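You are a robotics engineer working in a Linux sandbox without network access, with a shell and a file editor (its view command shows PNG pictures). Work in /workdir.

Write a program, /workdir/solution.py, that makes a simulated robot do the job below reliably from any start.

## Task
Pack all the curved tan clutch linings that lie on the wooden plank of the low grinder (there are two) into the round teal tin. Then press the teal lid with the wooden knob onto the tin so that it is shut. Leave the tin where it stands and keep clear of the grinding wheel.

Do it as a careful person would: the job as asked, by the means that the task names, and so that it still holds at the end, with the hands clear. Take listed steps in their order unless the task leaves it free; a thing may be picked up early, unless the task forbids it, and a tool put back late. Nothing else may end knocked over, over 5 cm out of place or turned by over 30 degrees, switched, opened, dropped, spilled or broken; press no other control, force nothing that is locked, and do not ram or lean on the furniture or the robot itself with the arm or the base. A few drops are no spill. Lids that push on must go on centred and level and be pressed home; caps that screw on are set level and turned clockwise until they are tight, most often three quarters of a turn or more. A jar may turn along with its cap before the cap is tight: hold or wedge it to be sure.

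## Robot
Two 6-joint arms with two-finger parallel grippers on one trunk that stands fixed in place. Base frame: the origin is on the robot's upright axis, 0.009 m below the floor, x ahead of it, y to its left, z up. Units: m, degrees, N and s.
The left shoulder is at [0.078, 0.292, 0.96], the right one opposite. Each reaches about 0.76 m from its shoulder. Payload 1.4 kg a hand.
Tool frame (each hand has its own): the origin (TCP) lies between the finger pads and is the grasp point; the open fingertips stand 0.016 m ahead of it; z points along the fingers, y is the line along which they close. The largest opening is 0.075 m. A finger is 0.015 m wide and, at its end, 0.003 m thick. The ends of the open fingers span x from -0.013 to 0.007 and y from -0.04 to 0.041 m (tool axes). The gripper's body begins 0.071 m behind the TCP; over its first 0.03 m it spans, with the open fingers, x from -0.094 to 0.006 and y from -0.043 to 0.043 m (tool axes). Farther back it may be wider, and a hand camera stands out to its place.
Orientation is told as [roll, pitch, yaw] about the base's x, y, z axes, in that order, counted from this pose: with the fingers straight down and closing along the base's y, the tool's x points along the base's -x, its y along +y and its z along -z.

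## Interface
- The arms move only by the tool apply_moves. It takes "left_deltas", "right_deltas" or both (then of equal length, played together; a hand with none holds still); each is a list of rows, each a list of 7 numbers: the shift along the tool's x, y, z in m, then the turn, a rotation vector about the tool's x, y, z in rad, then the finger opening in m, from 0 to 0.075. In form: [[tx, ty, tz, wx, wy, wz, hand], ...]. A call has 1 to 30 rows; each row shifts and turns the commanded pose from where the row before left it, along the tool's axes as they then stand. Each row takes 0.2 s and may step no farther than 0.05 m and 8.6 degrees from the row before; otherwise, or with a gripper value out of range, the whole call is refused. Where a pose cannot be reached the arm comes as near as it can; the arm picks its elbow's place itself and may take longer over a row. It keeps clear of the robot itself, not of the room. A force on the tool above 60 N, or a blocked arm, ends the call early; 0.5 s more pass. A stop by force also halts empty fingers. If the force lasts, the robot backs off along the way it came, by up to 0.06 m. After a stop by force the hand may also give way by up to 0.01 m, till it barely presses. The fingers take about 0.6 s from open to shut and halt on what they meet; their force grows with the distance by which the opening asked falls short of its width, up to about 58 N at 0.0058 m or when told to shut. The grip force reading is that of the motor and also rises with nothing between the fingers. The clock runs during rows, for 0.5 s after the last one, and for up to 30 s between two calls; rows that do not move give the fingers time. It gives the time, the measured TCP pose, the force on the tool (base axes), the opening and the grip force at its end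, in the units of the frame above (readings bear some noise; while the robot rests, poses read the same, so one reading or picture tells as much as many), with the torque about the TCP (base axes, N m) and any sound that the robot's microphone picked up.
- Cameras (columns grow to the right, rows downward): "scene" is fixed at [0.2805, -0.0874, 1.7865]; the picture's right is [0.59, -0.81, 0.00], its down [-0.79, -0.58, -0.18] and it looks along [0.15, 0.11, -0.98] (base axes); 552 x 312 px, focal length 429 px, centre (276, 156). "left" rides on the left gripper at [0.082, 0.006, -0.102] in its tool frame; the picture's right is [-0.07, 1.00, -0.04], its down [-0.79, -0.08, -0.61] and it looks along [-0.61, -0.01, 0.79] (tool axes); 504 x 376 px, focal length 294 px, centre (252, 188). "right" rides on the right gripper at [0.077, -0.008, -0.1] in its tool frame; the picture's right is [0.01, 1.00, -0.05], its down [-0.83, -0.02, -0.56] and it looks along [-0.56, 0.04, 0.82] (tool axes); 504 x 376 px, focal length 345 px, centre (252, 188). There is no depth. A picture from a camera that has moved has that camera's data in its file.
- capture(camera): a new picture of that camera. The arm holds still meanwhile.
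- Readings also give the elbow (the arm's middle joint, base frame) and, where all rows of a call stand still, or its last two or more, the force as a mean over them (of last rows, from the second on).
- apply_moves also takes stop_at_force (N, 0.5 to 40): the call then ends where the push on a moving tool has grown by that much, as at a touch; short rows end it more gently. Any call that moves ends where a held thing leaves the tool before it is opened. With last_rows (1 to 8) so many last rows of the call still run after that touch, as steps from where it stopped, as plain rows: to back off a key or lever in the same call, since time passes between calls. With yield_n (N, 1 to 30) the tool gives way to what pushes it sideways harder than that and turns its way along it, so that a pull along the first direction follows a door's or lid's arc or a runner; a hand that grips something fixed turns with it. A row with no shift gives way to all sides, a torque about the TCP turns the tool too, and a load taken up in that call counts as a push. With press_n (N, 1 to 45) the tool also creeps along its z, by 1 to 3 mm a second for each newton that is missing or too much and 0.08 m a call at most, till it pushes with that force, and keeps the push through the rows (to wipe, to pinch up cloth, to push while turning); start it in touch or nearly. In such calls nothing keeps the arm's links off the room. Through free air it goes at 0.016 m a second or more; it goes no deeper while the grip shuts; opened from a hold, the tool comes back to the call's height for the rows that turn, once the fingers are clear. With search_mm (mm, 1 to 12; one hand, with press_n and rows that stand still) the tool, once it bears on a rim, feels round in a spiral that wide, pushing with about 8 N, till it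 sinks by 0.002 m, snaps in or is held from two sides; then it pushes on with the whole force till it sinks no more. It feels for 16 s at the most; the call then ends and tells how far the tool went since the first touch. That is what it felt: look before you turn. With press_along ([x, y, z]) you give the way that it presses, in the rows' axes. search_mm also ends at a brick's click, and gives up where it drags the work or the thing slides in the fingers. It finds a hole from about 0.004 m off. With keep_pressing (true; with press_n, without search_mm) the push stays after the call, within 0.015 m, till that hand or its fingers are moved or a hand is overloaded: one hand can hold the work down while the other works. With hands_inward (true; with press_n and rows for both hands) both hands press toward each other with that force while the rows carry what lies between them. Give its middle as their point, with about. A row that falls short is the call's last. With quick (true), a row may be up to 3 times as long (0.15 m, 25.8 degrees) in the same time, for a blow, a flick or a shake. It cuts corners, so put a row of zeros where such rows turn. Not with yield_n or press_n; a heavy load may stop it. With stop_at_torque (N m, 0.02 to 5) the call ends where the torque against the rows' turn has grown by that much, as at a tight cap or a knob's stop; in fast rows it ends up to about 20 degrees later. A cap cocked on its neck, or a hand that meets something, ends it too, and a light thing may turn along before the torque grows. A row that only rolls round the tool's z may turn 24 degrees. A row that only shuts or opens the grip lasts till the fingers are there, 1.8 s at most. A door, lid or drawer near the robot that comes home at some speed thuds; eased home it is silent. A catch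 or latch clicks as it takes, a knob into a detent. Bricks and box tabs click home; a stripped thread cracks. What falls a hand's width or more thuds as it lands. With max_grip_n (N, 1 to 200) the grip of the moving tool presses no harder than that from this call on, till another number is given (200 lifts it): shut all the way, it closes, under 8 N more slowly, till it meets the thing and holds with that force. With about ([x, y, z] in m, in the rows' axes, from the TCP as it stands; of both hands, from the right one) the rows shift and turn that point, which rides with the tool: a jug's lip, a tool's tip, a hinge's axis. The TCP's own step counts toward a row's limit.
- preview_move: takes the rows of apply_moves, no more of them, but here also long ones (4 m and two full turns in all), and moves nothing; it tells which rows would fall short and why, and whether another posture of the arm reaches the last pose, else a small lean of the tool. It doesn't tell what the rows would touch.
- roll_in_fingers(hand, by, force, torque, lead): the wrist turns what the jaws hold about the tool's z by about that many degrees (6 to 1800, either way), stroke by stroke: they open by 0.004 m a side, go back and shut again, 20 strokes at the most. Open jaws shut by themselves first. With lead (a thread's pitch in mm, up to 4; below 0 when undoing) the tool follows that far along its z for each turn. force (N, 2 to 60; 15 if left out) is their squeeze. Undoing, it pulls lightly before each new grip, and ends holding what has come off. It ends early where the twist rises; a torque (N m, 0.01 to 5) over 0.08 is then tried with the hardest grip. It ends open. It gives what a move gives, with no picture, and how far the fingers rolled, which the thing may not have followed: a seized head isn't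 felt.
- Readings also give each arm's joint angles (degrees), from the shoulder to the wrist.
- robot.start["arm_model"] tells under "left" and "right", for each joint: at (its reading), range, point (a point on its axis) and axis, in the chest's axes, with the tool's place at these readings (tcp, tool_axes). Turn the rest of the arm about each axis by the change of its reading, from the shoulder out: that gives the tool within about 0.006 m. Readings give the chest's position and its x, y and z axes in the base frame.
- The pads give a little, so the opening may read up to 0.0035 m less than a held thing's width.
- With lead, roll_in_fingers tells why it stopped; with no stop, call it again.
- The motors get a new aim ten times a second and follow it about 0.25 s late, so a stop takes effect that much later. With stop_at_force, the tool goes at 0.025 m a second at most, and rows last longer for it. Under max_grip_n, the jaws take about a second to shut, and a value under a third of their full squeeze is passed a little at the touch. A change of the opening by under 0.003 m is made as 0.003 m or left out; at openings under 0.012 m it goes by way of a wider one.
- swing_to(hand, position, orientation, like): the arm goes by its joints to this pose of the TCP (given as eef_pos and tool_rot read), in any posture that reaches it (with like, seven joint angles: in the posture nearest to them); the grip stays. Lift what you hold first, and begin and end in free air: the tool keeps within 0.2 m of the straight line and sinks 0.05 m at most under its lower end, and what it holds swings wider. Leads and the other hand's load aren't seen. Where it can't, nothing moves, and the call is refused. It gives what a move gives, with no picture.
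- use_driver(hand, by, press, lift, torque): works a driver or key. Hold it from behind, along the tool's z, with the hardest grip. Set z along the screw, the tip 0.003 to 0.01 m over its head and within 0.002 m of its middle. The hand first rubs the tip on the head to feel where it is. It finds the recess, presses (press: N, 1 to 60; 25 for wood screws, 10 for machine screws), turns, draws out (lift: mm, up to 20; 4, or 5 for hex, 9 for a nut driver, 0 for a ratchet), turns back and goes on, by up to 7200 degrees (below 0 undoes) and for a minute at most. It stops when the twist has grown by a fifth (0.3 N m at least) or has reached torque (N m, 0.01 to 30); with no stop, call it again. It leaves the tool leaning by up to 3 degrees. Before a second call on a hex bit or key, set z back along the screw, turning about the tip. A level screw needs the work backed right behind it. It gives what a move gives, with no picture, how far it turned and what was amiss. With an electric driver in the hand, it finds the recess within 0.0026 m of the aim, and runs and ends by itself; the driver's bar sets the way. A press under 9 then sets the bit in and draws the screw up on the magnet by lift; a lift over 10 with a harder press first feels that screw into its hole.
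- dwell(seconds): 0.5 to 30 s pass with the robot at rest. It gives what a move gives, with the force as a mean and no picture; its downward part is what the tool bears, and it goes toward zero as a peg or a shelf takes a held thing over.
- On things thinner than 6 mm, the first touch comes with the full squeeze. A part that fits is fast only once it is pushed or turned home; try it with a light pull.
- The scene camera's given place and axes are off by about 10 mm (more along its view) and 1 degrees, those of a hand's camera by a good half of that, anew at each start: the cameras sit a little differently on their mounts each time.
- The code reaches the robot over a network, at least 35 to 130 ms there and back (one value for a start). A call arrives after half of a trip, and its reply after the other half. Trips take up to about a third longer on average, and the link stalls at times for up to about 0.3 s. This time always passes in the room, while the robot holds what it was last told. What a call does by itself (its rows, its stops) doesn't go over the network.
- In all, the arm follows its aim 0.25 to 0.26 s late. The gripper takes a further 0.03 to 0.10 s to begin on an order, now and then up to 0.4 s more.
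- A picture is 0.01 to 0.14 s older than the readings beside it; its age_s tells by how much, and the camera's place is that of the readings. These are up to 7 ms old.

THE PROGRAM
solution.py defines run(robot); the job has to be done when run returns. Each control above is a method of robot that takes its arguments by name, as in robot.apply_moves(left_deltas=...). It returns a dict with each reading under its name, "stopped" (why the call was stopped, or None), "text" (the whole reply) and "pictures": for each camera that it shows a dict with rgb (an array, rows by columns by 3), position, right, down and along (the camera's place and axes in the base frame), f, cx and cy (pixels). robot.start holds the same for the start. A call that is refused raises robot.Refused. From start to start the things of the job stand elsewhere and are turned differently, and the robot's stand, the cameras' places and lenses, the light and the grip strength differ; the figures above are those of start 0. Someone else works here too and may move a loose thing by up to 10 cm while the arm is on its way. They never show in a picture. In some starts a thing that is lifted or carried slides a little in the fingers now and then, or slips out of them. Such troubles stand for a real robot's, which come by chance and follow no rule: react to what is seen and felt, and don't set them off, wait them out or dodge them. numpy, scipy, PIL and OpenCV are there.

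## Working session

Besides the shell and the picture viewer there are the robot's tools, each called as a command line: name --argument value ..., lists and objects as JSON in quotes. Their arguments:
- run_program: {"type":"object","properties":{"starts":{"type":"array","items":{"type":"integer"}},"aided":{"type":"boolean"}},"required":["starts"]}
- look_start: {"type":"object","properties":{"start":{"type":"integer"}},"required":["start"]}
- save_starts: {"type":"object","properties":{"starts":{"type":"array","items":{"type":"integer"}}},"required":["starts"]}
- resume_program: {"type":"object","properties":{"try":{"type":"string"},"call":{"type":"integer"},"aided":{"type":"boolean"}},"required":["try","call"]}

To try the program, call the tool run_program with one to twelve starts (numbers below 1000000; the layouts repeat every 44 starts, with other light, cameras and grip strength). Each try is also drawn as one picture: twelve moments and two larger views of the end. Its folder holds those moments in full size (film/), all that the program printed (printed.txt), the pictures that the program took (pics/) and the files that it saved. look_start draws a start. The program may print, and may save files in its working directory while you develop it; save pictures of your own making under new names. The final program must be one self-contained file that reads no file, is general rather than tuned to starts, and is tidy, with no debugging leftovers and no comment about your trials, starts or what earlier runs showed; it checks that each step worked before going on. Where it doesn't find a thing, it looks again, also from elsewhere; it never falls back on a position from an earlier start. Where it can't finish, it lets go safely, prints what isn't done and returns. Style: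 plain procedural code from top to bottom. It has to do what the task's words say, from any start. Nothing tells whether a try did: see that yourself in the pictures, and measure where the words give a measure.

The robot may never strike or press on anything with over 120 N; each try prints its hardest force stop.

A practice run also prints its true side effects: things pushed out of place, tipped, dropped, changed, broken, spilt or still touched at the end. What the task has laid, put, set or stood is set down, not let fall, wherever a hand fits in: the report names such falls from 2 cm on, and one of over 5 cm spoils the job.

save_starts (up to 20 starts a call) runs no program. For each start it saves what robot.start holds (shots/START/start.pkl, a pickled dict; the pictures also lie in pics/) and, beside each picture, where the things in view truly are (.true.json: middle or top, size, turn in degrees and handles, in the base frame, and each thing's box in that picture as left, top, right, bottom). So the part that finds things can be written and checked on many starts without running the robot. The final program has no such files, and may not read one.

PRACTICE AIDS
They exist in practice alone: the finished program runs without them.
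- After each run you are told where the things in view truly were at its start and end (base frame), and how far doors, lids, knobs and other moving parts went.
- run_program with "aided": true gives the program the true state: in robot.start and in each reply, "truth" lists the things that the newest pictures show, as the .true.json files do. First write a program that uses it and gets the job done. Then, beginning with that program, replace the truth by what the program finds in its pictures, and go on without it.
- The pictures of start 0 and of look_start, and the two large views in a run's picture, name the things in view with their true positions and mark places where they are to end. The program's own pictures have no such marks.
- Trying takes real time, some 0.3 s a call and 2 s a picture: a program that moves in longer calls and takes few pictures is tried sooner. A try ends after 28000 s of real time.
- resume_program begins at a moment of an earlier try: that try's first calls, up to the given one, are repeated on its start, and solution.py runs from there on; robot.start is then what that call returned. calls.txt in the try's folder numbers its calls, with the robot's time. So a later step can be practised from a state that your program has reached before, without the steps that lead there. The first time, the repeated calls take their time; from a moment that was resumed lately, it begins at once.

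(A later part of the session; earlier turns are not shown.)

```bash
cd /workdir && cat src/p3.py
```

```text
# ---------------------------------------------------------------- linings in pictures

def arch(lengthwise, across, sink=0.0):
    """Points of a lining's back, from -1 to 1 each way, with the origin under its middle."""
    angle, radius = np.multiply(lengthwise, LINING_HALF_ARC), LINING_RADIUS - sink
    return xyz(radius * np.sin(angle), np.multiply(across, LINING_WIDTH / 2),
               radius * np.cos(angle) - LINING_RADIUS + LINING_HEIGHT)


def spot_pose(spot):
    """A spot is x, y and heading on the plank, in the grinder's frame."""
    return frame(spot * [1, 1, 0], spot * UP)


def lining_pose(w, spot, x=None):
    return thing_pose(w, "grinder", x) @ spot_pose(spot)


def add_tan_map(w, view):
    """Brightness and tan colour of each pixel, with the grey wheel as the measure of the colour cast."""
    logs = np.log(view.rgb + 8)
    tint = logs[..., :2] - logs[..., 1:]
    angle = np.linspace(0, 2 * np.pi, 60)
    face = carry(inv(camera_pose(view, w.x)) @ thing_pose(w, "grinder"),
                 HUB + xyz(-0.013, 0.075 * np.sin(angle), 0.075 * np.cos(angle)))
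    usable = in_sight(view, cover(w, view, "grinder"), face) & (sample(view.rgb, project(view, face))[:, 1] < 235)
    if usable.sum() > 8:
        view.arm.grey = np.median(sample(tint, project(view, face))[usable], 0)
    red, yellow = np.moveaxis(tint - view.arm.grey, -1, 0)
    tan = np.clip([(yellow - 0.1) / 0.14, 2 + red / 0.05, 1.5 + (yellow - red) / 0.05], 0, 1).prod(0)
    glare = np.clip((view.rgb[..., 0] / max(view.rgb[..., 0].max(), 230) - 0.88) / 0.06, 0, 1)
    view.tan = np.float32(np.dstack([logs[..., 0], 2 * yellow, np.maximum(tan, 0.6 * glare)]))
    view.depth = cover(w, view, "lining")


def lining_evidence(view, seen):
    """For poses in the camera's frame: how much a lining shows there, and what share of it is in sight."""
    border = subdivide(np.array([[-1, -1], [1, -1], [1, 1], [-1, 1], [-1, -1]]), [16, 8, 16, 8])
    middles = (border[1:] + border[:-1]) / 2
    eye = inv(seen)[..., :3, 3]
    points, outward = edge_points([arch(*border.T)], eye)
    deep, inner, outer, beyond = (
        sample(view.tan, project(view, carry(seen, probes))) for probes in
        (arch(*(middles * [0.88, 0.55]).T), points - 0.001 * outward, points + 0.001 * outward, points + 0.004 * outward))
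    step, mottle = (uniform_filter1d(np.nan_to_num(inner - other)[..., :2], 3, -2, mode="wrap") for other in (outer, deep))
    evidence = (0.32 * np.tanh(step[..., 0] / 0.12) + 0.35 * np.tanh(norm(step, axis=-1) / 0.2)
                - 0.2 * np.tanh(norm(mottle, axis=-1) / 0.2) + 0.33 * deep[..., 2] - 0.1 * beyond[..., 2])
    facing = ((arch(*middles.T, -1) - points) * unit(eye[..., None, :] - points)).sum(-1) > 0.15
    visible = facing & in_sight(view, view.depth, carry(seen, points)) & np.isfinite(evidence)
    return np.where(visible, evidence, 0).mean(-1), visible.mean(-1)


def lining_score(w, views, spots):
    poses = lining_pose(w, spots)
    evidence, share = np.sum([lining_evidence(view, inv(camera_pose(view, w.x)) @ poses) for view in views], 0)
    return evidence / (np.maximum(share, 0.6) + 0.3)


def find_linings(w, views, count):
    """Search the whole free end of the plank for up to so many linings."""
    def score(spots):
        spine = carry(lining_pose(w, spots), arch(np.linspace(-0.8, 0.8, 5), 0))
        gaps = distances(w, spine)
        free = np.min([gaps[name].min(1) for name in gaps if name != "plank"], 0) > 0.004
        outside = norm(spine[:, 2] - place_of(w, "tin"), axis=1) > TIN_RADIUS
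        return lining_score(w, views, spots) * free * outside
    w.linings = []
    spots = scatter(40000, [PLANK_LOW[0], PLANK_LOW[1], 0], [0.08, PLANK_HIGH[1], np.pi])
    spots = spots[np.argsort(np.concatenate([score(batch) for batch in np.split(spots, 80)]))[-3000:]]
    for _ in range(count):
        spot, quality = search(score, spots, [0.003, 0.003, 0.1])
        debug(f"lining {spot} {quality:.2f}")  # DEV
        if quality > 0.47:
            w.linings.append(spot)


def sight_lining(w, view, spot):
    """Correct the hand's place by where a lining shows in a close picture. Tells whether it may still be there."""
    def seen(x):
        return inv(camera_pose(view, x)) @ lining_pose(w, spot, x)
    def pixel(x, shift=0):
        return project(view, seen(x)[..., :3, 3] + shift)
    expected = seen(w.x)
    share = lining_evidence(view, expected[None])[1][0]
    if share < 0.35:
        return True
    shift, evidence = search(lambda shifts: lining_evidence(view, frame(shifts) @ expected)[0],
                             RANDOM.normal(size=(1500, 3)) * 0.006, 0.002)
    miss = pixel(w.x, shift) - pixel(w.x)
    debug(f"close look {evidence:.2f} of {share:.2f} off {norm(miss) / view.f * expected[2, 3] * 1000:.1f}")  # DEV
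    if evidence < 0.45 * share or norm(miss) / view.f * expected[2, 3] > (0.006 if view.found else 0.012):
        return False
    slope = slopes(pixel, w.x)
    weight = gain(w.cov, slope, 3 ** 2)
    w.x, w.cov = w.x + weight @ miss, w.cov - weight @ slope @ w.cov
    return True


# ---------------------------------------------------------------- planning

def cylinder(radial, axial, radius, low, high):
    side, end = radial - radius, np.maximum(low - axial, axial - high)
    return np.hypot(np.maximum(side, 0), np.maximum(end, 0)) + np.minimum(np.maximum(side, end), 0)


def box(points, low, high):
    x, y, z = np.moveaxis(np.maximum(low - points, points - high), -1, 0)
    outside = np.sqrt(np.maximum(x, 0) ** 2 + np.maximum(y, 0) ** 2 + np.maximum(z, 0) ** 2)
    return outside + np.minimum(np.maximum(np.maximum(x, y), z), 0)


def distances(w, points):
    """Distance of the points from each solid that stands in the room."""
    if "grinder" not in w.things:
        return {"grinder": points[..., 2] - w.safe_height}
    local = carry(inv(thing_pose(w, "grinder")), points)
    radial = np.hypot(local[..., 1], local[..., 2] - HUB[2])
    parts = [cylinder(radial, local[..., 0], *part) for part in GRINDER_PARTS]
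    gaps = {"grinder": np.min(parts, 0), "plank": box(local, PLANK_LOW, PLANK_HIGH)}
    for name, thing in w.things.items():
        if name != "grinder" and not thing.holder:
            x, y, z = np.moveaxis(carry(inv(thing_pose(w, name)), points), -1, 0)
            radial = np.hypot(x, y)
            if name == "tin":
                gaps[name] = cylinder(radial, z, TIN_RADIUS, -1, TIN_HEIGHT)
            else:
                gaps[name] = np.minimum(cylinder(radial, z, LID_RADIUS, -1, 0.022), cylinder(radial, z, 0.011, 0, LID_HEIGHT))
    if w.linings:
        gaps["lining"] = np.min([box(carry(inv(lining_pose(w, spot)), points), *LINING_BOX) for spot in w.linings], 0)
    return gaps


def room(w, arm, q, width=None, ignore=()):
    """The arm's clearance at true joint angles: 0 is none and 1 is ample."""
    balls = np.vstack([hand_balls(arm, arm.width if width is None else width), arm.load])
    centres, radii = body(arm, q, balls)
    margins = dict(MARGINS, plank=(-0.002, np.where(radii < 0.005, 0.001, 0.01)))
    shares = [((gap - radii - arm.doubt - margins[name][0]) / (margins[name][1] - margins[name][0])).min(-1)
              for name, gap in distances(w, centres).items() if name not in ignore]
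    if "other arm" not in ignore:
        other, sizes = body(arm.other, true_joints(w, arm.other), ROUGH_HAND)
        large = radii > 0.012
        large[9:20] = True
        apart = norm(centres[..., large, None, :] - other, axis=-1) - sizes - radii[large, None]
        shares.append(apart.min((-1, -2)) / 0.02)
    shares.append((norm(centres[..., :2], axis=-1) - radii - TRUNK_RADIUS).min(-1) / 0.012)
    return -np.log(np.exp(-4 * np.clip(shares, -20, 20)).sum(0)) / 4


def joints_for(w, arm, poses):
    """True joint angles for tool poses, and a penalty for those near the end of the arm's range."""
    q, spare = inverse(arm, poses)
    read = q - joint_error(w, arm, arm.q)
    slack = np.minimum(read - arm.limits[0], arm.limits[1] - read).min(-1)
    stretch = np.interp(spare, [-1, 0.003, 0.02, 0.06], [300, 0.8, 0.3, 0])
    return q, stretch + np.interp(slack, [-10, 0.03, 0.15], [500, 0.7, 0])


def overhang(points):
    """How far points, given in the grinder's frame, lie beyond the plank's edge."""
    return np.maximum(PLANK_LOW - points, points - PLANK_HIGH)[..., :2].max(-1)


def exposure(w, arm, q):
    """How badly a carried thing would land from here, by its height and its nearness to the plank's edge."""
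    if not len(arm.load):
        return np.zeros(q.shape[:-1])
    middle = carry(inv(thing_pose(w, "grinder")) @ forward(arm, q), arm.load[:, :3]).mean(-2)
    return (overhang(middle) / 0.025 + 1).clip(0) + middle[..., 2] / 0.08


def escape(w, arm, pose, width):
    """Short steps from a tight pose out to free air, as true joint angles."""
    path = [joints_for(w, arm, pose)[0]]
    heading, best = UP, room(w, arm, path[0], width)
    while (best < 2.5 or eye_height(w, pose @ arm.mount) < 0.025) and len(path) < 20:
        ways = unit(heading + RANDOM.normal(size=(150, 3)) * 0.7)
        q, strain = joints_for(w, arm, frame(0.007 * ways) @ pose)
        rooms = room(w, arm, q, width) - strain
        pick = np.argmax(np.minimum(rooms, min(best + 1, 3)) + ways @ (0.15 * heading + 0.1 * UP) - 0.6 * exposure(w, arm, q))
        heading, best, pose = ways[pick], rooms[pick], frame(0.007 * ways[pick]) @ pose
        path.append(q[pick])
    return path


def route(w, arm, goal, width):
    """A clear path to a tool pose, as true joint angles, or None. Its one bend is a point of the direct way, shifted."""
    out, back = escape(w, arm, tool_pose(w, arm), width), escape(w, arm, goal, width)
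    a, b = out[-1], back[-1]
    enough = min(2, room(w, arm, np.array([a, b]), width).min() - 0.2)
    def bends(c):
        return joints_for(w, arm, frame(c[..., :3]) @ forward(arm, a + (b - a) * c[..., 3:].clip(0, 1)))
    def legs(via):
        return np.concatenate([np.linspace(a, via, 20), np.linspace(via, b, 20)])
    def score(c):
        via, strain = bends(c)
        rooms = room(w, arm, legs(via), width)
        return (np.minimum(rooms.min(0), enough) + np.mean(0.15 * np.minimum(rooms, 5) - 0.7 * exposure(w, arm, legs(via)), 0)
                - 0.2 * (norm(via - a, axis=1) + norm(via - b, axis=1)) - (strain - 0.7).clip(0))
    via = (a + b) / 2
    if room(w, arm, legs(via), width).min() < enough:
        options = scatter(400, [-0.2, -0.2, -0.05, 0], [0.2, 0.2, 0.25, 1])
        options[:, :3] *= RANDOM.random((400, 1))
        via = bends(search(score, options, [0.015, 0.015, 0.015, 0.1], 2)[0])[0]
    debug(f"route {len(out)} {len(back)} enough {enough:.1f} got {room(w, arm, legs(via), width).min():.1f} ends {room(w, arm, np.array(out), width).min():.1f} {room(w, arm, np.array(back), width).min():.1f}")  # DEV
    return out + [via] + back[::-1] if room(w, arm, legs(via), width).min() >= min(0.7, enough) else None


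def downward(heading, pitch, roll=0.0):
    """Tool orientations: the fingers point down, pitched towards the heading and rolled about it."""
    return frame(turn=along(heading, UP)) @ frame(turn=along(roll, X)) @ frame(turn=along(np.pi - pitch, Y))


def pin(turned, tool_point, place):
    """Shift tool poses so that a point of the tool lies at a place."""
    return frame(place) @ turned @ frame(-np.asarray(tool_point))


# ---------------------------------------------------------------- moving

def take_readings(w, reply):
    for arm in w.arms:
        arm.q = inverse(arm, read_pose(reply, arm.hand))[0]
        arm.width = reply[arm.hand + "_width"]
    w.heard += str(reply.get("heard") or "")


def in_steps(arm, path, pace):
    """Fill in a path of joint angles so that the tool goes no farther than the pace from one to the next."""
    shifts, turns = steps_between(forward(arm, path))
    return subdivide(path, 1 + np.int32(np.maximum(norm(shifts, axis=1), 0.3 * norm(turns, axis=1)) / pace))


def send(w, arm, aims, **options):
    """Command these joint angles, one a row. If they are cut short, the arm is told to stay where it is."""
    shifts, turns = steps_between(forward(arm, in_steps(arm, np.array([arm.aim, *aims]), 0.035)))
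    rows = np.column_stack([shifts, turns, np.full(len(turns), arm.grip)]).tolist()
    arm.aim = aims[-1]
    for first in range(0, len(rows), 30):
        reply = w.robot.apply_moves(**{arm.hand + "_deltas": rows[first:first + 30]}, **options)
        take_readings(w, reply)
        if reply.get("heard"): debug(f"HEARD {reply['heard']}")  # DEV
        if reply["stopped"] or "out of reach" in reply["text"]:
            debug(f"STOPPED {reply['stopped']} {[l for l in reply['text'].splitlines() if 'out of reach' in l]}")  # DEV
            arm.aim = arm.q
            with suppress(w.robot.Refused):
                take_readings(w, w.robot.swing_to(hand=arm.hand, position=reply[arm.hand + "_eef_pos"],
                                                  orientation=reply[arm.hand + "_tool_rot"],
                                                  like=reply[arm.hand + "_joint angles"]))
            return False
    return True


def follow(w, arm, path):
    """Go through true joint angles, slowly where it is tight. The command leads each joint by its friction."""
    path = np.array([true_joints(w, arm), *path])
    rooms = room(w, arm, path)
    wheel_gap(w, arm, path)  # DEV
    paces = np.interp(np.minimum(rooms[:-1], rooms[1:]), [1, 3], [0.008, 0.025])
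    read = np.array([arm.q] + [q - joint_error(w, arm, q - path[0] + arm.q) for q in path[1:]])
    leads = arm.lead + lead_for(arm, arm.lift)
    lead, turning, aims, driven = np.clip(arm.aim - arm.q, *leads), arm.q, [], np.zeros(6, bool)
    for target in in_steps(arm, read, paces)[1:]:
        moves = abs(target - turning) > DEAD_BAND
        arm.rising = np.where(moves, target > turning, arm.rising).astype(int)
        turning = np.where(moves, target, turning)
        lead = np.where(moves, leads[arm.rising, range(6)], lead)
        driven |= moves
        aims.append(target + lead)
    if not send(w, arm, aims):
        return False
    arm.lead[arm.rising[driven], driven] += 0.3 * (read[-1] - arm.q)[driven].clip(-0.012, 0.012)
    arm.lead = arm.lead.clip(along([-2.2, 0.3], FRICTION), along([-0.3, 2.2], FRICTION))
    return True


def glide(w, arm, goal, within=0.002, blocked=0.014):
    """Go straight to a near pose and correct what is left over. Tells whether the hand got there."""
    for _ in range(4):
        here = tool_pose(w, arm)
        (shift,), (turn,) = steps_between(np.array([here, goal]))
        debug(f"  glide {(goal - here)[:3, 3].round(4) * 1000} {np.degrees(norm(turn)):.1f}")  # DEV
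        if max(norm(shift), 0.1 * norm(turn)) < within:
            break
        shares = np.linspace(0, 1, 2 + int(norm(shift) / 0.008))[1:]
        poses = here @ frame(along(shares, shift), along(shares, turn))
        if not follow(w, arm, inverse(arm, poses)[0]) or norm((goal - tool_pose(w, arm))[:3, 3]) > blocked:
            debug(f"BLOCKED {(goal - tool_pose(w, arm))[:3, 3].round(4) * 1000}")  # DEV
            return False
    return True


def travel(w, arm, goal, width=None):
    """Go to a pose by a clear path. The fingers narrow once they are in free air, and widen only on arrival."""
    width = arm.grip if width is None else width
    if width < arm.grip:
        out = escape(w, arm, tool_pose(w, arm), arm.width)
        if len(out) > 1 and not follow(w, arm, out):
            return False
        set_fingers(w, arm, width, max_grip_n=200)
    path = route(w, arm, goal, arm.width)
    if path is None or not follow(w, arm, path):
        return False
    if width > arm.grip:
        set_fingers(w, arm, width)
    return True


def set_fingers(w, arm, width, **options):
    arm.grip = width
    send(w, arm, [arm.aim] * 2, **options)


def rest(w, arm):
    """Draw the hand back in front of its own shoulder."""
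    goal = pin(downward(0, 0), [0, 0, 0], arm.point[0] + [0.28, 0, -0.03])
    if norm((tool_pose(w, arm) - goal)[:3, 3]) > 0.04:
        travel(w, arm, goal, OPEN)


# ---------------------------------------------------------------- looking

def capture(w, camera):
    return w.robot.capture(camera=camera)["pictures"][camera]


def look(w, arm, view=None):
    """Take a hand picture and learn from it; its `found` names the things that were seen."""
    view = view or read_view(capture(w, arm.hand))
    for each in w.arms:
        note_posture(w, each)
    view.arm, view.q, view.slot = arm, arm.q, arm.slots[-1]
    view.arms = [(each, each.q, each.slots[-1], each.width) for each in w.arms]
    before = tool_pose(w, arm)  # DEV
    view.found = {name for name in ("grinder", "tin", "lid") if name in w.things and track(w, view, name)}
    for name in ("lid", "tin", "grinder"):
        if name not in w.things:
            if view.found and discover(w, view, name):
                view.found.add(name)
        elif name not in view.found and track(w, view, name, 0 if name == "grinder" or w.things[name].holder else 0.04):
            debug(f"second search found {name}")  # DEV
            view.found.add(name)
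    over_rim = eye_height(w, camera_pose(view, w.x)) > TIN_HEIGHT + 0.01
    if over_rim and not arm.doubt and "tin" in w.things and not together(w, w.x) and track(w, view, "rim"):
        view.found.add("tin")
    if len(view.found) > 1:
        arm.doubt = 0
    if "grinder" in w.things:
        add_tan_map(w, view)
    debug(f"look {arm.hand} {sorted(view.found)} hand shift {(tool_pose(w, arm) - before)[:3, 3].round(4) * 1000}", w, view)  # DEV
    return view


def unblocked(w, eyes, points, ignore):
    """Which of the points can be seen from each of the eyes."""
    rays = np.linspace(points, eyes[:, None], 20, axis=-2)[..., 1:-4, :]
    gaps = [gap.min(-1) for name, gap in distances(w, rays).items() if name not in ("plank", "lining", *ignore)]
    return np.min(gaps, 0) > 0.004 if gaps else np.ones(rays.shape[:2], bool)


def viewpoint(w, arm, points, elevation, distance, ignore=(), avoid=()):
    """A tool pose whose camera sees the points past its fingers, from about this elevation and distance."""
    middle = points.mean(0)
    def poses(c):
        return pin(downward(*c.T[:3]), carry(arm.mount, xyz(c.T[3], c.T[4], 1) * c[:, 5:]), middle)
    def score(c):
        camera = poses(c) @ arm.mount
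        eye = camera[:, :3, 3]
        x, y, z = np.moveaxis(carry(inv(camera), points), -1, 0)
        inside = np.clip(np.min([arm.field[0] - abs(x / z), arm.field[1] + y / z, -0.05 - y / z], 0) / 0.1, -1, 1)
        seen = np.minimum(inside, unblocked(w, eye, points, ignore))
        q, strain = joints_for(w, arm, poses(c))
        stale = sum(np.maximum(1 - norm(eye - old, axis=1) / 0.12, 0) for old in avoid)
        return (4 * seen.mean(1) + np.minimum(room(w, arm, q, OPEN), 3) - 3 * strain - stale
                - 3 * abs(np.arcsin(unit(eye - middle)[:, 2]) - elevation) - 6 * abs(c[:, 5] - distance)
                - 0.1 * norm(q - arm.q, axis=1))
    low = [-2.5, -0.5, -0.6, -0.3, -0.4, distance - 0.02]
    high = [2.5, 1.2, 0.6, 0.3, -0.2, distance + 0.12]
    best = search(score, scatter(1000, low, high), [0.2, 0.15, 0.15, 0.08, 0.04, 0.02], 5)[0]
    return poses(best[None])[0]


def look_around(w, views, wanted):
    """Look from one new place after another until each of the wanted things has been seen twice."""
    eyes, first = [], len(views)
    for arm in (w.arms[0], w.arms[0], w.arms[1]) * 3:
        middle = carry(thing_pose(w, "grinder"), PLANK_END)[0] if "grinder" in w.things else place_of(w, "lid")
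        around = middle + polar(0.13, np.arange(8)[:, None] * np.pi / 4, [0, 0.1]).reshape(-1, 3)
        rest(w, arm.other)
        travel(w, arm, viewpoint(w, arm, around, 0.8, 0.36, ("grinder", "tin", "lid"), eyes), OPEN)
        views.append(look(w, arm))
        eyes.append(camera_pose(views[-1], w.x)[:3, 3])
        if all(sum(name in view.found for view in views[first:]) > 1 for name in wanted):
            return
    raise Stuck("could not find the " + ", ".join(wanted))


def survey(w):
    """Calibrate both hand cameras, and find the lid, the tin and the grinder."""
    for arm in w.arms:
        rest(w, arm)
        calibrate_mount(arm, [read_view(w.robot.start["pictures"][arm.hand]), read_view(capture(w, arm.hand))])
    place = find_lid(capture(w, "scene"))
    if place is None:
        raise Stuck("the lid was not found")
    slot = add_unknowns(w, np.zeros((6, 0)), [*place, 0, 0, 0], [0.025, 0.025, 0.05, 0, 0, 0])
    w.things["lid"] = Record(slot=slot, holder=None)
    views = []
    look_around(w, views, ["lid", "tin", "grinder"])
    return views


def look_for_linings(w, views, count):
    """Look over the plank from further places until so many linings are seen on it."""
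    grid = xyz(np.linspace(-0.17, -0.03, 5)[:, None], np.linspace(-0.09, 0.09, 6), 0.01).reshape(-1, 3)
    eyes = []
    for arm in (w.arms[1], w.arms[1], w.arms[0], w.arms[1], w.arms[0]):
        points = carry(thing_pose(w, "grinder"), grid)
        points = points[cdist(points, [place_of(w, "tin"), place_of(w, "lid")]).min(1) > 0.06]
        rest(w, arm.other)
        travel(w, arm, viewpoint(w, arm, points, 0.95, 0.27, avoid=eyes), OPEN)
        views.append(look(w, arm))
        eyes.append(camera_pose(views[-1], w.x)[:3, 3])
        views = [view for view in views if view.found and hasattr(view, "tan")]
        if len(eyes) > 1:
            find_linings(w, views, count)
            if len(w.linings) == count:
                return
```

```bash
cd /workdir && cat src/p4.py
```

```text
# ---------------------------------------------------------------- packing the linings

PINCH = np.array([-0.001, 0, 0.008])  # where the fingertips meet a lining, in the tool frame
ABOVE = frame(0.012 * UP)


def pinch_pose(grasp, width):
    """Tool poses in a lining's frame for grasps: heading, pitch, roll, and shift along and across the lining."""
    heading, pitch, roll, lengthwise, across = grasp.T[:5]
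    turned = downward(heading, pitch, roll)
    tips = xyz([0.006, 0.006, -0.007, -0.007], np.array([1, -1, 1, -1]) * (width / 2 + 0.002), 0.016)
    return pin(turned, PINCH, xyz(lengthwise, across, 0.002 - carry(turned, tips - PINCH)[..., 2].min(-1)))


def squared(spot, grasp):
    """The spot that a lining takes as the closing fingers turn and centre it."""
    heading, _, _, lengthwise, across = grasp.T[:5]
    old, turn = spot[..., 2], np.arctan(np.tan(heading))
    return spot + polar(lengthwise, old, turn) + polar(across, old + np.pi / 2, 0) - polar(lengthwise, old + turn, 0)


def brink(spot):
    """How far a lining's outer foot is beyond the plank's edge."""
    return overhang(carry(spot_pose(spot), arch([-1, 1], 0))).max(-1)


def pinch_score(w, arm, spot, grasps, width, ignore=("other arm",)):
    """Up to 1.3 for a roomy, square and level grasp that does not swing the lining over the plank's edge."""
    poses = lining_pose(w, spot) @ pinch_pose(grasps, width)
    q, strain = joints_for(w, arm, np.array([poses, ABOVE @ poses]))
    askew, rolled = np.sin(grasps[:, 0]) ** 2, np.square(grasps[:, 2] * (width + 0.02) / 0.016)
    return (np.minimum(room(w, arm, q, width, ignore).min(0), 1.3) - strain[0] - askew * (0.6 + 2.5 * askew)
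            - rolled * (0.2 + rolled) - np.square(grasps[:, [1, 3, 4]] / [3.2, 0.025, 0.01]).sum(1)
            - np.square((brink(squared(spot, grasps)) / 0.012 + 1).clip(0)))


def first_guesses(w, arm, spot, roll):
    """Random grasps of a lining, as far as possible within the arm's reach."""
    grasps = scatter(4000, [-np.pi, -0.5, -roll, -0.008, 0], [np.pi, 1.4, roll, 0.008, 0])
    strain = joints_for(w, arm, lining_pose(w, spot) @ pinch_pose(grasps, 0))[1]
    return grasps[np.argsort(strain > 0.7, kind="stable")[:700]]


def best_of(plans):
    return max(plans, key=lambda plan: plan.quality)


def plan_pinch(w, arm, spot, width):
    """The best grasp of a lining with this arm and opening."""
    grasp, quality = search(lambda grasps: pinch_score(w, arm, spot, grasps, width),
                            first_guesses(w, arm, spot, 0.2), [0.1, 0.1, 0.06, 0.003, 0.001], 6)
    return Record(arm=arm, spot=spot, width=width, poses=pinch_pose(grasp[None], width), quality=quality, grasp=grasp)


def plan_slide(w, arm, spot, side):
    """The short way to one side, in a lining's frame, after which this arm can best pinch it."""
    def ways(c):
        return polar(c[..., 5], side * np.pi / 2 + 0.4 * np.tanh(c[..., 6]), 0)
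    def score(c):
        spots = spot + carry(frame(turn=spot * UP), ways(c))
        gaps = distances(w, carry(lining_pose(w, spots), arch([-1, 0, 1], 0)))
        astray = np.max([brink(spots), -gaps["tin"].min(1), -gaps["lid"].min(1)], 0) + 0.016
        across = 0.003 - box(carry(pinch_pose(c, 0.034), hand_balls(arm, 0.034)[:, :3]), *LINING_BOX).min(1)
        ease = pinch_score(w, arm, spots, c, 0.034, ["other arm", "lining"])
        return np.minimum(ease, 0.9) - 150 * (astray.clip(0) + across.clip(0)) - 4 * abs(c[:, 5] - 0.015)
    options = np.hstack([first_guesses(w, arm, spot, 0.2), scatter(700, [0.015, -1], [0.04, 1])])
    best, quality = search(score, options, [0.1, 0.1, 0.06, 0.003, 0, 0.006, 0.6], 8, 0.75)
    return Record(way=ways(best), quality=quality)


def push_poses(grasp, way):
    """Poses of the shut fingers that slide a lining along a way: beside it, halfway, at the end, and drawn back."""
    ahead, over = np.sign(way * Y), frame(0.004 * UP) @ pinch_pose(grasp, 0)
    finger = subdivide(FINGER_OUTLINE - OPEN / 2 * Y, [8, 20, 1, 4, 30])
    points = carry(over, np.vstack([finger, finger * [1, -1, 1]]))
    front = np.where(points[..., 2] < LINING_HEIGHT - points[..., 0] ** 2 / (2 * LINING_RADIUS), points @ ahead, -1).max(-1)
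    touch = frame(along(-front - LINING_WIDTH / 2, ahead)) @ over
    return np.array([frame(shift) @ touch for shift in (-0.006 * ahead, way / 2, way, way - 0.006 * ahead + 0.012 * UP)])


def plan_push(w, arm, spot, slide):
    """How this arm best makes a slide. Its quality is that of the pinch afterwards, less any lack of room."""
    def score(grasps):
        poses = push_poses(grasps, slide.way)
        q, strain = joints_for(w, arm, lining_pose(w, spot) @ np.array([ABOVE @ poses[0], *poses]))
        clear = np.interp(room(w, arm, q, 0, ["other arm", "lining"]).min(0), [-20, 0.2, 0.7, 1.3], [-80, -1, -0.2, 0])
        lengthwise, across, _ = carry(poses[0], 0.016 * UP)[:, 0].T
        return clear - strain.max(0) - 8 * (abs(across) - 0.018) - (lengthwise / 0.027) ** 4
    grasp, quality = search(score, first_guesses(w, arm, spot, 0.7), [0.15, 0.1, 0.1, 0.004, 0], 8, 0.75)
    return Record(arm=arm, spot=spot, width=0, poses=push_poses(grasp, slide.way), quality=slide.quality + quality,
                  outcome=spot + carry(frame(turn=spot * UP), slide.way)[0])


def best_push(w, spot):
    slides = [best_of(plan_slide(w, arm, spot, side) for arm in w.arms) for side in (-1, 1)]
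    return best_of(plan_push(w, arm, spot, slide) for arm in w.arms for slide in slides)


def reach_lining(w, plan):
    """Bring the fingertips down beside a lining, unless a look on the way shows that it is no longer there."""
    arm = plan.arm
    def goal():
        return lining_pose(w, plan.spot) @ plan.poses[0]
    def above():
        return ABOVE @ goal()
    def outside():
        return forward(arm, escape(w, arm, above(), plan.width)[-1])
    rest(w, arm.other)
    return (all(travel(w, arm, stop(), plan.width) and sight_lining(w, look(w, arm), plan.spot) for stop in (outside, above))
            and glide(w, arm, goal(), 0.0015, 0.009))


def push_lining(w, plan):
    if reach_lining(w, plan):
        poses = lining_pose(w, plan.spot) @ plan.poses[1:]
        plan.spot[:] = plan.outcome
        follow(w, plan.arm, inverse(plan.arm, poses[:2])[0])
        peek(w, plan.arm)  # DEV
        follow(w, plan.arm, inverse(plan.arm, poses[2:])[0])


def holds(arm):
    return arm.grip == 0 and 0.002 < arm.width < 0.036


def pick_lining(w, plan):
    arm = plan.arm
    if not reach_lining(w, plan):
        return False
    peek(w, arm)  # DEV
    set_fingers(w, arm, 0, max_grip_n=12)
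    debug(f"width {arm.width}")  # DEV
    if not holds(arm):
        set_fingers(w, arm, plan.width)
        return False
    back = arch(np.linspace(-0.95, 0.95, 7)[:, None], [-0.8, 0.8], 0.002).reshape(-1, 3)
    if arm.width < LINING_WIDTH / 2:  # it has rolled onto one of its sides
        x, y, z = back.T
        back = np.vstack([xyz(x, side * (z - z.max()), y + LINING_WIDTH / 2) for side in (-1, 1)])
    arm.source = tool_pose(w, arm)
    arm.held = inv(arm.source) @ lining_pose(w, squared(plan.spot, plan.grasp))
    arm.load = np.column_stack([carry(arm.held, back), np.full(len(back), 0.002)])
    w.linings = [spot for spot in w.linings if spot is not plan.spot]
    peek(w, arm)  # DEV
    return True


def let_go(w, arm):
    arm.load, arm.lift = NO_LOAD, 0
    set_fingers(w, arm, max(arm.width, 0.02) + 0.012)


def clings(w, arm):
    """Whether the lining that was let go still shows on one of the open fingers."""
    view = look(w, arm)
    shifts = RANDOM.normal(size=(1000, 3)) * [0.002, 0.001, 0.002] + along(RANDOM.choice([-0.006, 0.006], 1000), Y)
    turns = RANDOM.normal(size=(1000, 3)) * 0.06
    evidence, share = lining_evidence(view, inv(arm.mount) @ frame(shifts) @ arm.held @ frame(turn=turns))
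    debug(f"CLING {(evidence / (share + 0.15)).max():.2f}")  # DEV
    return (evidence / (share + 0.15)).max() > 0.5


def lay_in_tin(w, arm, floor):
    """Lower the held lining until it is at the given height in the tin. Tells whether it was let go there."""
    lining, balls = arm.load[:, :3], np.vstack([hand_balls(arm, 0.032), arm.load])
    balls = balls[balls[:, 3] < 0.005]
    def poses(c):
        return pin(downward(*c.T[:3]), lining.mean(0), place_of(w, "tin") + c[..., 3:])
    def score(c):
        q, strain = joints_for(w, arm, poses(c))
        points = carry(poses(c), balls[:, :3]) - place_of(w, "tin")
        wall = cylinder(-norm(points[..., :2], axis=-1), points[..., 2], -TIN_RADIUS, -1, TIN_HEIGHT) - balls[:, 3]
        clear = np.min([wall.min(1) / 0.007, room(w, arm, q, 0.032, ["tin"]),
                        room(w, arm, joints_for(w, arm, raised @ poses(c))[0], 0.032)], 0)
        return (np.minimum(clear, 1.5) + 80 * wall[:, -len(lining):].min(1) - strain - 60 * c[:, 5]
                - 300 * np.maximum(floor - points[..., 2].min(1), 0) - 0.05 * norm(q - arm.q, axis=1))
    raised = frame((TIN_HEIGHT + 0.014 - floor) * UP)
    for aside in (0, 0, 0.008, -0.008):
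        options = scatter(2000, [-2.5, -0.3, -0.3, 0, 0, 0.015], [2.5, 0.9, 0.3, 0, 0, 0.035])
        best, quality = search(score, options, [0.15, 0.1, 0.1, 0.003, 0.003, 0.003])
        debug(f"lay {best} {quality:.2f}")  # DEV
        best[3:] += polar(aside, best[0], 0)
        tin = place_of(w, "tin")
        if not (holds(arm) and quality > 0 and travel(w, arm, raised @ poses(best))):
            continue
        if "tin" not in look(w, arm).found or norm(place_of(w, "tin") - tin) > 0.01:
            continue
        laid = glide(w, arm, raised @ poses(best), 0.003) and glide(w, arm, poses(best), 0.003) and holds(arm)
        if laid:
            peek(w, arm)  # DEV
            let_go(w, arm)
        glide(w, arm, raised @ poses(best), 0.01)
        loosen(w, "tin", 0.001 if laid else 0.005)
        if laid:
            for depth in (floor - 0.002, floor + 0.002):
                if clings(w, arm):
                    glide(w, arm, frame(-depth * UP) @ poses(best), 0.01)
                    glide(w, arm, raised @ poses(best), 0.01)
                else:
                    break
            return True
    put_back(w, arm)
    return False


def put_back(w, arm):
    """Set down what the hand still holds where it was picked up."""
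    if holds(arm):
        travel(w, arm, frame(0.002 * UP) @ arm.source)
    let_go(w, arm)


def tin_fill(w, arm):
    """Look into the tin: the share of its floor that is covered by something warmer in colour than its metal."""
    floor = polar(np.sqrt(np.linspace(0.02, 1, 20))[:, None] * 0.042, np.arange(40) * np.pi / 20, 0.008).reshape(-1, 3)
    eyes = []
    for _ in range(3):
        travel(w, arm, viewpoint(w, arm, place_of(w, "tin") + floor[-40::5], 1.3, 0.2, ["tin"], eyes), OPEN)
        view = look(w, arm)
        eyes.append(camera_pose(view, w.x)[:3, 3])
        if "tin" in view.found:
            points = carry(inv(camera_pose(view, w.x)), place_of(w, "tin") + floor)
            warmth = np.log(sample(view.rgb, project(view, points)) + 8) @ [1, 0, -1]
            debug(f"FILL {np.mean(warmth > np.nanpercentile(warmth, 30) + 0.25):.2f}")  # DEV
            return np.mean(warmth > np.nanpercentile(warmth, 30) + 0.25)
    raise Stuck("the tin was lost from sight")


def pack_linings(w, views):
    """Pinch the linings one by one and lay them in the tin; one that is hemmed in is first pushed into the open."""
    fill = 0.05
    for _ in range(10):
        look_for_linings(w, views, 2 - w.packed)
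        if not w.linings:
            raise Stuck("a lining was not found")
        pinch = best_of(plan_pinch(w, arm, spot, width) for spot in w.linings for arm in w.arms for width in (0.032, 0.046))
        debug(f"pinch {pinch.spot} {pinch.arm.hand} {pinch.width} {pinch.grasp} {pinch.quality:.2f}")  # DEV
        push = best_push(w, pinch.spot) if pinch.quality < 0.2 else pinch
        if push.quality > pinch.quality + 0.4:
            debug(f"PUSH {push.arm.hand} {push.outcome} [] {push.quality:.2f}")  # DEV
            push_lining(w, push)
        elif pinch.quality < -0.5:
            raise Stuck("a lining cannot be reached without touching the wheel")
        elif pick_lining(w, pinch):
            w.heard = ""
            laid = lay_in_tin(w, pinch.arm, 0.007 + 0.006 * w.packed)
            seen = tin_fill(w, pinch.arm)
            if seen > fill + 0.04 or laid and "thud" not in w.heard:
                w.packed, fill = w.packed + 1, seen
        if w.packed == 2:
            return
        views = []
    raise Stuck("a lining could not be picked up")
```

```bash
cd /workdir && cat src/p5.py src/p9.py src/devtail.py
```

```text
# ---------------------------------------------------------------- shutting the tin

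def lid_fit(w):
    """How far the lid is off the tin's axis, how high its lower edge is over the rim, and its tilt."""
    lid = thing_pose(w, "lid")
    offset = lid[:3, 3] - place_of(w, "tin")
    debug(f"  fit {((offset - TIN_HEIGHT * UP) * 1000).round(1)} tilt {np.degrees(lid[:2, 2]).round(1)}")  # DEV
    return norm(offset[:2]), offset[2] - TIN_HEIGHT, norm(lid[:2, 2])


def lid_is_on(w, depth):
    offset, height, tilt = lid_fit(w)
    return offset < 0.006 and height < depth and tilt < 0.08


def knob_pose(lid, hold):
    """Tool poses that hold a lid: heading, pitch, roll, and the knob's depth in the fingers."""
    return lid @ pin(downward(*hold.T[:3]), xyz(-0.003, 0, hold.T[3]), KNOB_HEIGHT * UP)


def plan_hold(w, arm):
    """The most upright hold on the knob that also reaches the tin; its last number is the turn on the way."""
    skirt = place_of(w, "lid") + polar(LID_RADIUS, np.arange(8) * np.pi / 4, 0.012)
    def score(holds):
        poses = knob_pose(thing_pose(w, "lid"), holds)
        q, strain = joints_for(w, arm, poses)
        shut = frame(place_of(w, "tin") + (TIN_HEIGHT + LID_HOME - 0.005) * UP, along(holds[:, 4], UP))
        q_tin, strain_tin = joints_for(w, arm, knob_pose(shut, holds))
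        q_above = joints_for(w, arm, frame(0.03 * UP) @ poses)[0]
        clear = room(w, arm, np.array([q, q_above, q_tin]), 0.045, ["other arm", "lid"]).min(0)
        seen = unblocked(w, (poses @ arm.mount)[:, :3, 3], skirt, ["lid"]).mean(1)
        return (np.minimum(clear, 1.8) + seen - strain - strain_tin - abs(holds[:, 1] - 0.15) - (holds[:, 2] / 0.1) ** 2
                - ((holds[:, 3] - 0.005) / 0.005) ** 2 - 0.3 * abs(holds[:, 4]) - 0.5 * abs(q_tin[:, 4] - np.pi / 2))
    hold, quality = search(score, scatter(2000, [-2, 0, 0, 0.005, -0.5], [2, 1.3, 0, 0.008, 0.5]), [0.1, 0.1, 0.02, 0.001, 0.1])
    return Record(arm=arm, hold=hold, quality=quality - 0.3 * arm.misses)


def take_lid(w, arm, hold):
    """Grip the lid by its knob; from then on its pose rides with the hand."""
    rest(w, arm.other)
    place = place_of(w, "lid")
    if not travel(w, arm, frame(0.03 * UP) @ knob_pose(thing_pose(w, "lid"), hold), 0.045):
        return False
    found = set()
    for _ in range(2):
        found |= look(w, arm).found
        if "lid" not in found or norm(place_of(w, "lid") - place) > 0.02:
            return False
        if not glide(w, arm, knob_pose(thing_pose(w, "lid"), hold)):
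            return False
    set_fingers(w, arm, 0, max_grip_n=200)
    debug(f"knob width {arm.width}")  # DEV
    if not holds(arm):
        let_go(w, arm)
        return False
    note_posture(w, arm)
    lid, arm.source = w.things["lid"], tool_pose(w, arm)
    lid.anchor = inv(arm.source)
    rim = carry(lid.anchor @ thing_pose(w, "lid"), polar(LID_RADIUS - 0.003, np.arange(32) * np.pi / 16, 0.004))
    lid.holder, arm.lift, arm.load = arm, LID_WEIGHT, np.column_stack([rim, np.full(len(rim), 0.004)])
    loosen(w, "lid", 0.002, 0.002, 0.04)
    return True


def lid_goal(w, arm, height, short, dip, turn=0.0):
    """The tool pose that holds the lid this high over the rim, this short of the tin's axis, its near edge dipped."""
    lid, tin = thing_pose(w, "lid"), place_of(w, "tin")
    out = unit((tin - arm.point[0]) * [1, 1, 0])
    tilted = frame(turn=dip * np.cross(out, UP)) @ frame(turn=turn * UP) @ frame(turn=np.cross(lid[:3, 2], UP))
    return pin(tilted, lid[:3, 3], tin + (TIN_HEIGHT + height) * UP - short * out) @ tool_pose(w, arm)


def watch_tin(w, arm, avoid=()):
    """Bring the hand's camera to a side view of the tin."""
    wall = place_of(w, "tin") + polar(0.055, np.arange(8)[:, None] * np.pi / 4, [0, 0.08]).reshape(-1, 3)
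    travel(w, arm, viewpoint(w, arm, wall, 0.35, 0.24, ("tin", "lid"), avoid), OPEN)


def see_lid_and_tin(w, arm):
    """Look with both hands until the free one has seen the tin and the held lid."""
    eyes = []
    for _ in range(4):
        if not holds(arm):
            break
        loosen(w, "lid", 0.003, 0.003, 0.05)
        loosen(w, "tin", 0.003)
        look(w, arm)
        view = look(w, arm.other)
        if {"lid", "tin"} <= view.found:
            return True
        eyes.append(camera_pose(view, w.x)[:3, 3])
        watch_tin(w, arm.other, eyes)
    return False


def seat_lid(w, arm, turn):
    """Carry the lid to the tin, hook its near edge over the rim, and lay it level until it sits."""
    glide(w, arm, frame(0.02 * UP) @ tool_pose(w, arm), 0.012)
    if not (holds(arm) and travel(w, arm, frame(0.01 * UP) @ lid_goal(w, arm, *LID_STROKE[0], turn))):
        return False
    watch_tin(w, arm.other)
    levelled = False
    for _ in range(12):
        if not see_lid_and_tin(w, arm):
            break
        offset, height, tilt = lid_fit(w)
        stroke = np.array([lid_goal(w, arm, *stage) for stage in LID_STROKE])
        if offset < 0.006 and height + LID_RADIUS * tilt < -0.0025:
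            if tilt < 0.06 or levelled:
                return True
            levelled = follow(w, arm, [inverse(arm, lid_goal(w, arm, -0.008, 0, 0))[0]])
        elif height < 0.007:
            glide(w, arm, frame(0.025 * UP) @ tool_pose(w, arm), 0.012)
        elif norm((stroke[0] - tool_pose(w, arm))[:3, 3]) > 0.005:
            glide(w, arm, stroke[0])
        else:
            debug("STROKE")  # DEV
            follow(w, arm, inverse(arm, stroke[1:])[0])
    glide(w, arm, frame(0.025 * UP) @ tool_pose(w, arm), 0.012)
    return False


def press_lid(w, arm):
    """Press straight down, harder and harder until the lid snaps home, then ease off."""
    loose, start = arm.aim, forward(arm, arm.q)
    def push(force):
        return send(w, arm, np.linspace(arm.aim, loose - lead_for(arm, force), 9)[1:])
    w.heard = ""
    for force in (5, 10, 15, 20, 26, 33, 42):
        if not push(force):
            return
        debug(f"press {force} moved {((forward(arm, arm.q) - start)[:3, 3] * 1000).round(1)} F {LOG[-1][2][arm.hand + '_wrist_force']}")  # DEV
        if "snap" in w.heard or norm((forward(arm, arm.q) - start)[:2, 3]) > 0.005 + 0.0004 * force:
            break
    push(2)


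def release_lid(w, arm):
    """Open the fingers. A lid that has slipped out of them has to be found anew."""
    pose = thing_pose(w, "lid")
    del w.things["lid"]
    if holds(arm):
        slot = add_unknowns(w, np.zeros((6, len(w.x))), [*pose[:3, 3], *np.cross(UP, pose[:3, 2])],
                            [0.003, 0.003, 0.004, 0.06, 0.06, 0])
        w.things["lid"] = Record(slot=slot, holder=None)
    loosen(w, "tin", 0.003)
    let_go(w, arm)
    glide(w, arm, frame(0.03 * UP) @ tool_pose(w, arm), 0.012)


def shut_tin(w):
    for _ in range(6):
        plan = best_of(plan_hold(w, arm) for arm in w.arms)
        arm, seated = plan.arm, lid_is_on(w, -0.005)
        debug(f"hold {arm.hand} {plan.hold} {plan.quality:.2f}")  # DEV
        if take_lid(w, arm, plan.hold):
            if seated or seat_lid(w, arm, plan.hold[4]):
                press_lid(w, arm)
            elif holds(arm):
                travel(w, arm, frame(0.002 * UP) @ arm.source)
            release_lid(w, arm)
        else:
            arm.misses += 1
        rest(w, arm)
        watch_tin(w, arm.other)
        if not {"lid", "tin"} <= look(w, arm.other).found:
            look_around(w, [], ["lid", "tin"])
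        if lid_is_on(w, LID_HOME + (0.004 if "snap" in w.heard.split("pop")[-1] else -0.0005)):
            return
    raise Stuck("the lid did not go home")


# ---------------------------------------------------------------- the job

def begin(robot):
    left, right = (read_arm(robot.start, hand) for hand in ("left", "right"))
    left.other, right.other = right, left
    lowest = min(robot.start["left_eef_pos"][2], robot.start["right_eef_pos"][2])
    return Record(robot=robot, arms=[left, right], things={}, linings=[], packed=0, heard="",
                  x=np.zeros(0), cov=np.zeros((0, 0)), safe_height=lowest - 0.08)


def run(robot):
    w = begin(robot)
    try:
        pack_linings(w, survey(w))
        shut_tin(w)
        print("Both linings are in the tin and its lid is pressed home.")
    except (Stuck, robot.Refused) as trouble:
        print(f"Not done: {trouble}. {w.packed} of 2 linings are packed and the tin is not shut.")
    for arm in w.arms:
        with suppress(robot.Refused):
            if holds(arm):
                put_back(w, arm)
            rest(w, arm)


import pickle, time, traceback
np.set_printoptions(precision=4, suppress=True, linewidth=200)
LOG = []; TRACKS = []; T0 = time.time(); CLOCK = [0]; WORLD = []
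def debug_track(**k): TRACKS.append(k)
def debug(text, w=None, view=None):
    if view is not None:
        im = np.ascontiguousarray(LOG[-1][2]['pictures'][view.arm.hand]['rgb'][..., ::-1]); C = inv(camera_pose(view, w.x))
        def dot(q, c):
            if abs(q).max() < 2000: cv2.circle(im, tuple((q * 4).round().astype(int).tolist()), 4, c, -1, 8, 2)
        for r in TRACKS:
            text += f" {r['name']}:{r['share']:.2f}/{r['visible'].sum()}/{np.median(abs(r['misses'])):.2f}"
            for q, vis, u in zip(r['pixels'], r['visible'], r['use']): dot(q, (0, 255, 255) if u else (0, 0, 255) if vis else (255, 0, 0))
        TRACKS.clear()
        for s in w.linings:
            for q in project(view, carry(C @ lining_pose(w, s), arch(np.linspace(-1, 1, 7)[:, None], [-1, 1]).reshape(-1, 3))): dot(q, (255, 0, 255))
        for q in project(view, carry(inv(view.arm.mount), view.arm.load[:, :3])): dot(q, (0, 255, 0))
        cv2.imwrite(f"v{len(LOG) - 1:03d}_{view.arm.hand}.jpg", im[::-1, ::-1], [1, 92])
    print(f"[{len(LOG) - 1} t={CLOCK[0]:.0f}] {text}", file=open("dbg.txt", "a"))
def peek(w, arm):
    import copy
    r = w.robot; view = read_view(capture(w, arm.hand)); w.robot = None; v = copy.deepcopy(w); w.robot = r
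    debug("peek"); look(v, v.arms[arm.hand == 'right'], view)
def wheel_gap(w, arm, path):
    if 'grinder' in w.things:
        C, r = body(arm, path, np.vstack([hand_balls(arm, arm.width), arm.load])); g = (distances(w, C)['grinder'] - r).min(1) * 1000
        if g.min() < 9.5: debug(f"WHEEL {g.min():.0f} at {g.argmin()}/{len(g)}")
class Rec:
    def __init__(s, r): s.r = r; s.start = r.start; s.Refused = r.Refused; LOG.append(('start', {}, r.start))
    def __getattr__(s, n):
        f = getattr(s.r, n)
        def g(**k):
            o = f(**k); LOG.append((n, k, o)); CLOCK[0] = o.get('t', CLOCK[0]); return o
        return g
real_run = run; real_begin = begin
def begin(r): WORLD.append(real_begin(r)); return WORLD[0]
def run(robot):
    try: real_run(Rec(robot))
    except Exception: print(traceback.format_exc()[-700:])
    finally:
        pickle.dump(LOG, open('log.pkl', 'wb')); debug(f"end real {time.time() - T0:.0f} s")
        WORLD[0].robot = None; pickle.dump(WORLD[0], open('world.pkl', 'wb'))
```

```bash
cd /workdir && cat ed.py | head -30; cat br.sh sh.sh; ls tries | tail -14; grep -E "lining|pinch|close look" tries/036_start6065/dbg.txt | head -20
```

```text
import re
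def sub(f,a,b):
    f='/workdir/src/'+f+'.py';s=open(f).read();assert s.count(a)==1,(f,a,s.count(a));open(f,'w').write(s.replace(a,b))
def fun(f,name,new):
    f='/workdir/src/'+f+'.py';s=open(f).read();m=re.search(r'^def %s\(.*?(?=^def |^# ---|\Z)'%name,s,re.S|re.M);open(f,'w').write(s[:m.start()]+(new.strip('\n')+'\n\n\n' if new else '')+s[m.end():])
#!/bin/bash
# brief log of many runs
for r in "$@"; do echo "== $r"; grep -v "glide\|route\|refined\|  then\|] push\|] look\|peek\|] lining\|knob width\|close look\|STROKE" runs/$r/dbg.txt | python3 -c "
import sys,re
o=[]
for l in sys.stdin:
    l=re.sub(r' t=\d+','',l.strip());l=re.sub(r' +',' ',l)
    l=re.sub(r'(pinch \[.*?\] \w|lay|hold \w+|PUSH \w+ \[.*?\]).*\] (\S+)$',r'\1 \2',l);l=re.sub(r' moved.*','',l);l=re.sub(r' tilt \[-?0\. -?0\.\]','',l)
    o.append(l)
print('; '.join(o))"; done
#!/bin/bash
# short log
grep -v "glide\|route\|refined\|  then\|] push" runs/$1/dbg.txt | awk '!(/fit/ && $0==p){print} {p=$0}' | sed "s/hand shift//; s/'//g; s/  */ /g; s/grinder/gr/g" | cut -c1-170ls: cannot access 'tries': No such file or directory
grep: tries/036_start6065/dbg.txt: No such file or directory
```

```bash
cd /workdir && grep -E "lining|pinch|close look" runs/036_start6065/dbg.txt | head -14; cat t42.py | head -40
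```

```text
[14 t=23] lining [-0.1264 -0.0662  3.0082] 0.79
[14 t=23] lining [-0.0471 -0.0352  1.219 ] 0.76
[14 t=23] pinch [-0.0471 -0.0352  1.219 ] right 0.032 [ 0.0108  1.2018 -0.1077 -0.0022  0.0006] 0.90
[16 t=33] close look 0.39 of 0.42 off 17.3
[21 t=42] lining [-0.1268 -0.0661  3.0044] 0.76
[21 t=42] lining [-0.0469 -0.0349  1.2184] 0.73
[21 t=42] pinch [-0.0469 -0.0349  1.2184] right 0.032 [ 0.0412  1.1989 -0.1191 -0.0018  0.0008] 0.90
[23 t=55] close look 0.40 of 0.46 off 21.8
[29 t=69] lining [-0.1272 -0.0661  3.0058] 0.75
[29 t=69] lining [-0.0469 -0.0354  1.2187] 0.75
[29 t=69] pinch [-0.0469 -0.0354  1.2187] right 0.032 [ 0.0435  1.2087 -0.1189 -0.003   0.0007] 0.90
[31 t=81] close look 0.42 of 0.46 off 20.2
[36 t=94] lining [-0.0471 -0.0351  1.2209] 0.75
[36 t=94] lining [-0.1272 -0.0661  3.0133] 0.75
from t11 import *
S=STARTS[int(sys.argv[1])::2] if len(sys.argv)==2 else map(int,sys.argv[1:])
for s in S:
    w=world(s);row=''
    for k in range(5):
        if not w.linings: break
        p=best_of(plan_pinch(w,a,sp,wd) for sp in w.linings for a in w.arms for wd in(.032,.046));spot=p.spot;a=p.arm;g=p.grasp
        row+=f" | ({spot[0]*1000:4.0f},{spot[1]*1000:3.0f},{np.degrees(spot[2]):3.0f}) q={p.quality:5.2f}"
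        u=best_push(w,spot) if p.quality<.2 else p
        if u.quality>p.quality+.4: row+=f" PUSH {u.quality:.2f}";spot[:]=u.outcome;continue
        C,rad=body(a,inverse(a,lining_pose(w,spot)@p.poses[0])[0],hand_balls(a,p.width));D={k[:3]:int((v-rad).min()*1000) for k,v in distances(w,C).items()}
        row+=f" {a.hand[0]}{p.width*1000:.0f} psi{(np.degrees(g[0])+90)%180-90:3.0f} th{np.degrees(g[1]):2.0f} w{D['gri']:3d} f{brink(squared(spot,g))*1000:3.0f}"
        w.linings=[x for x in w.linings if x is not spot]
    print(f'{s:2d}',row)
```

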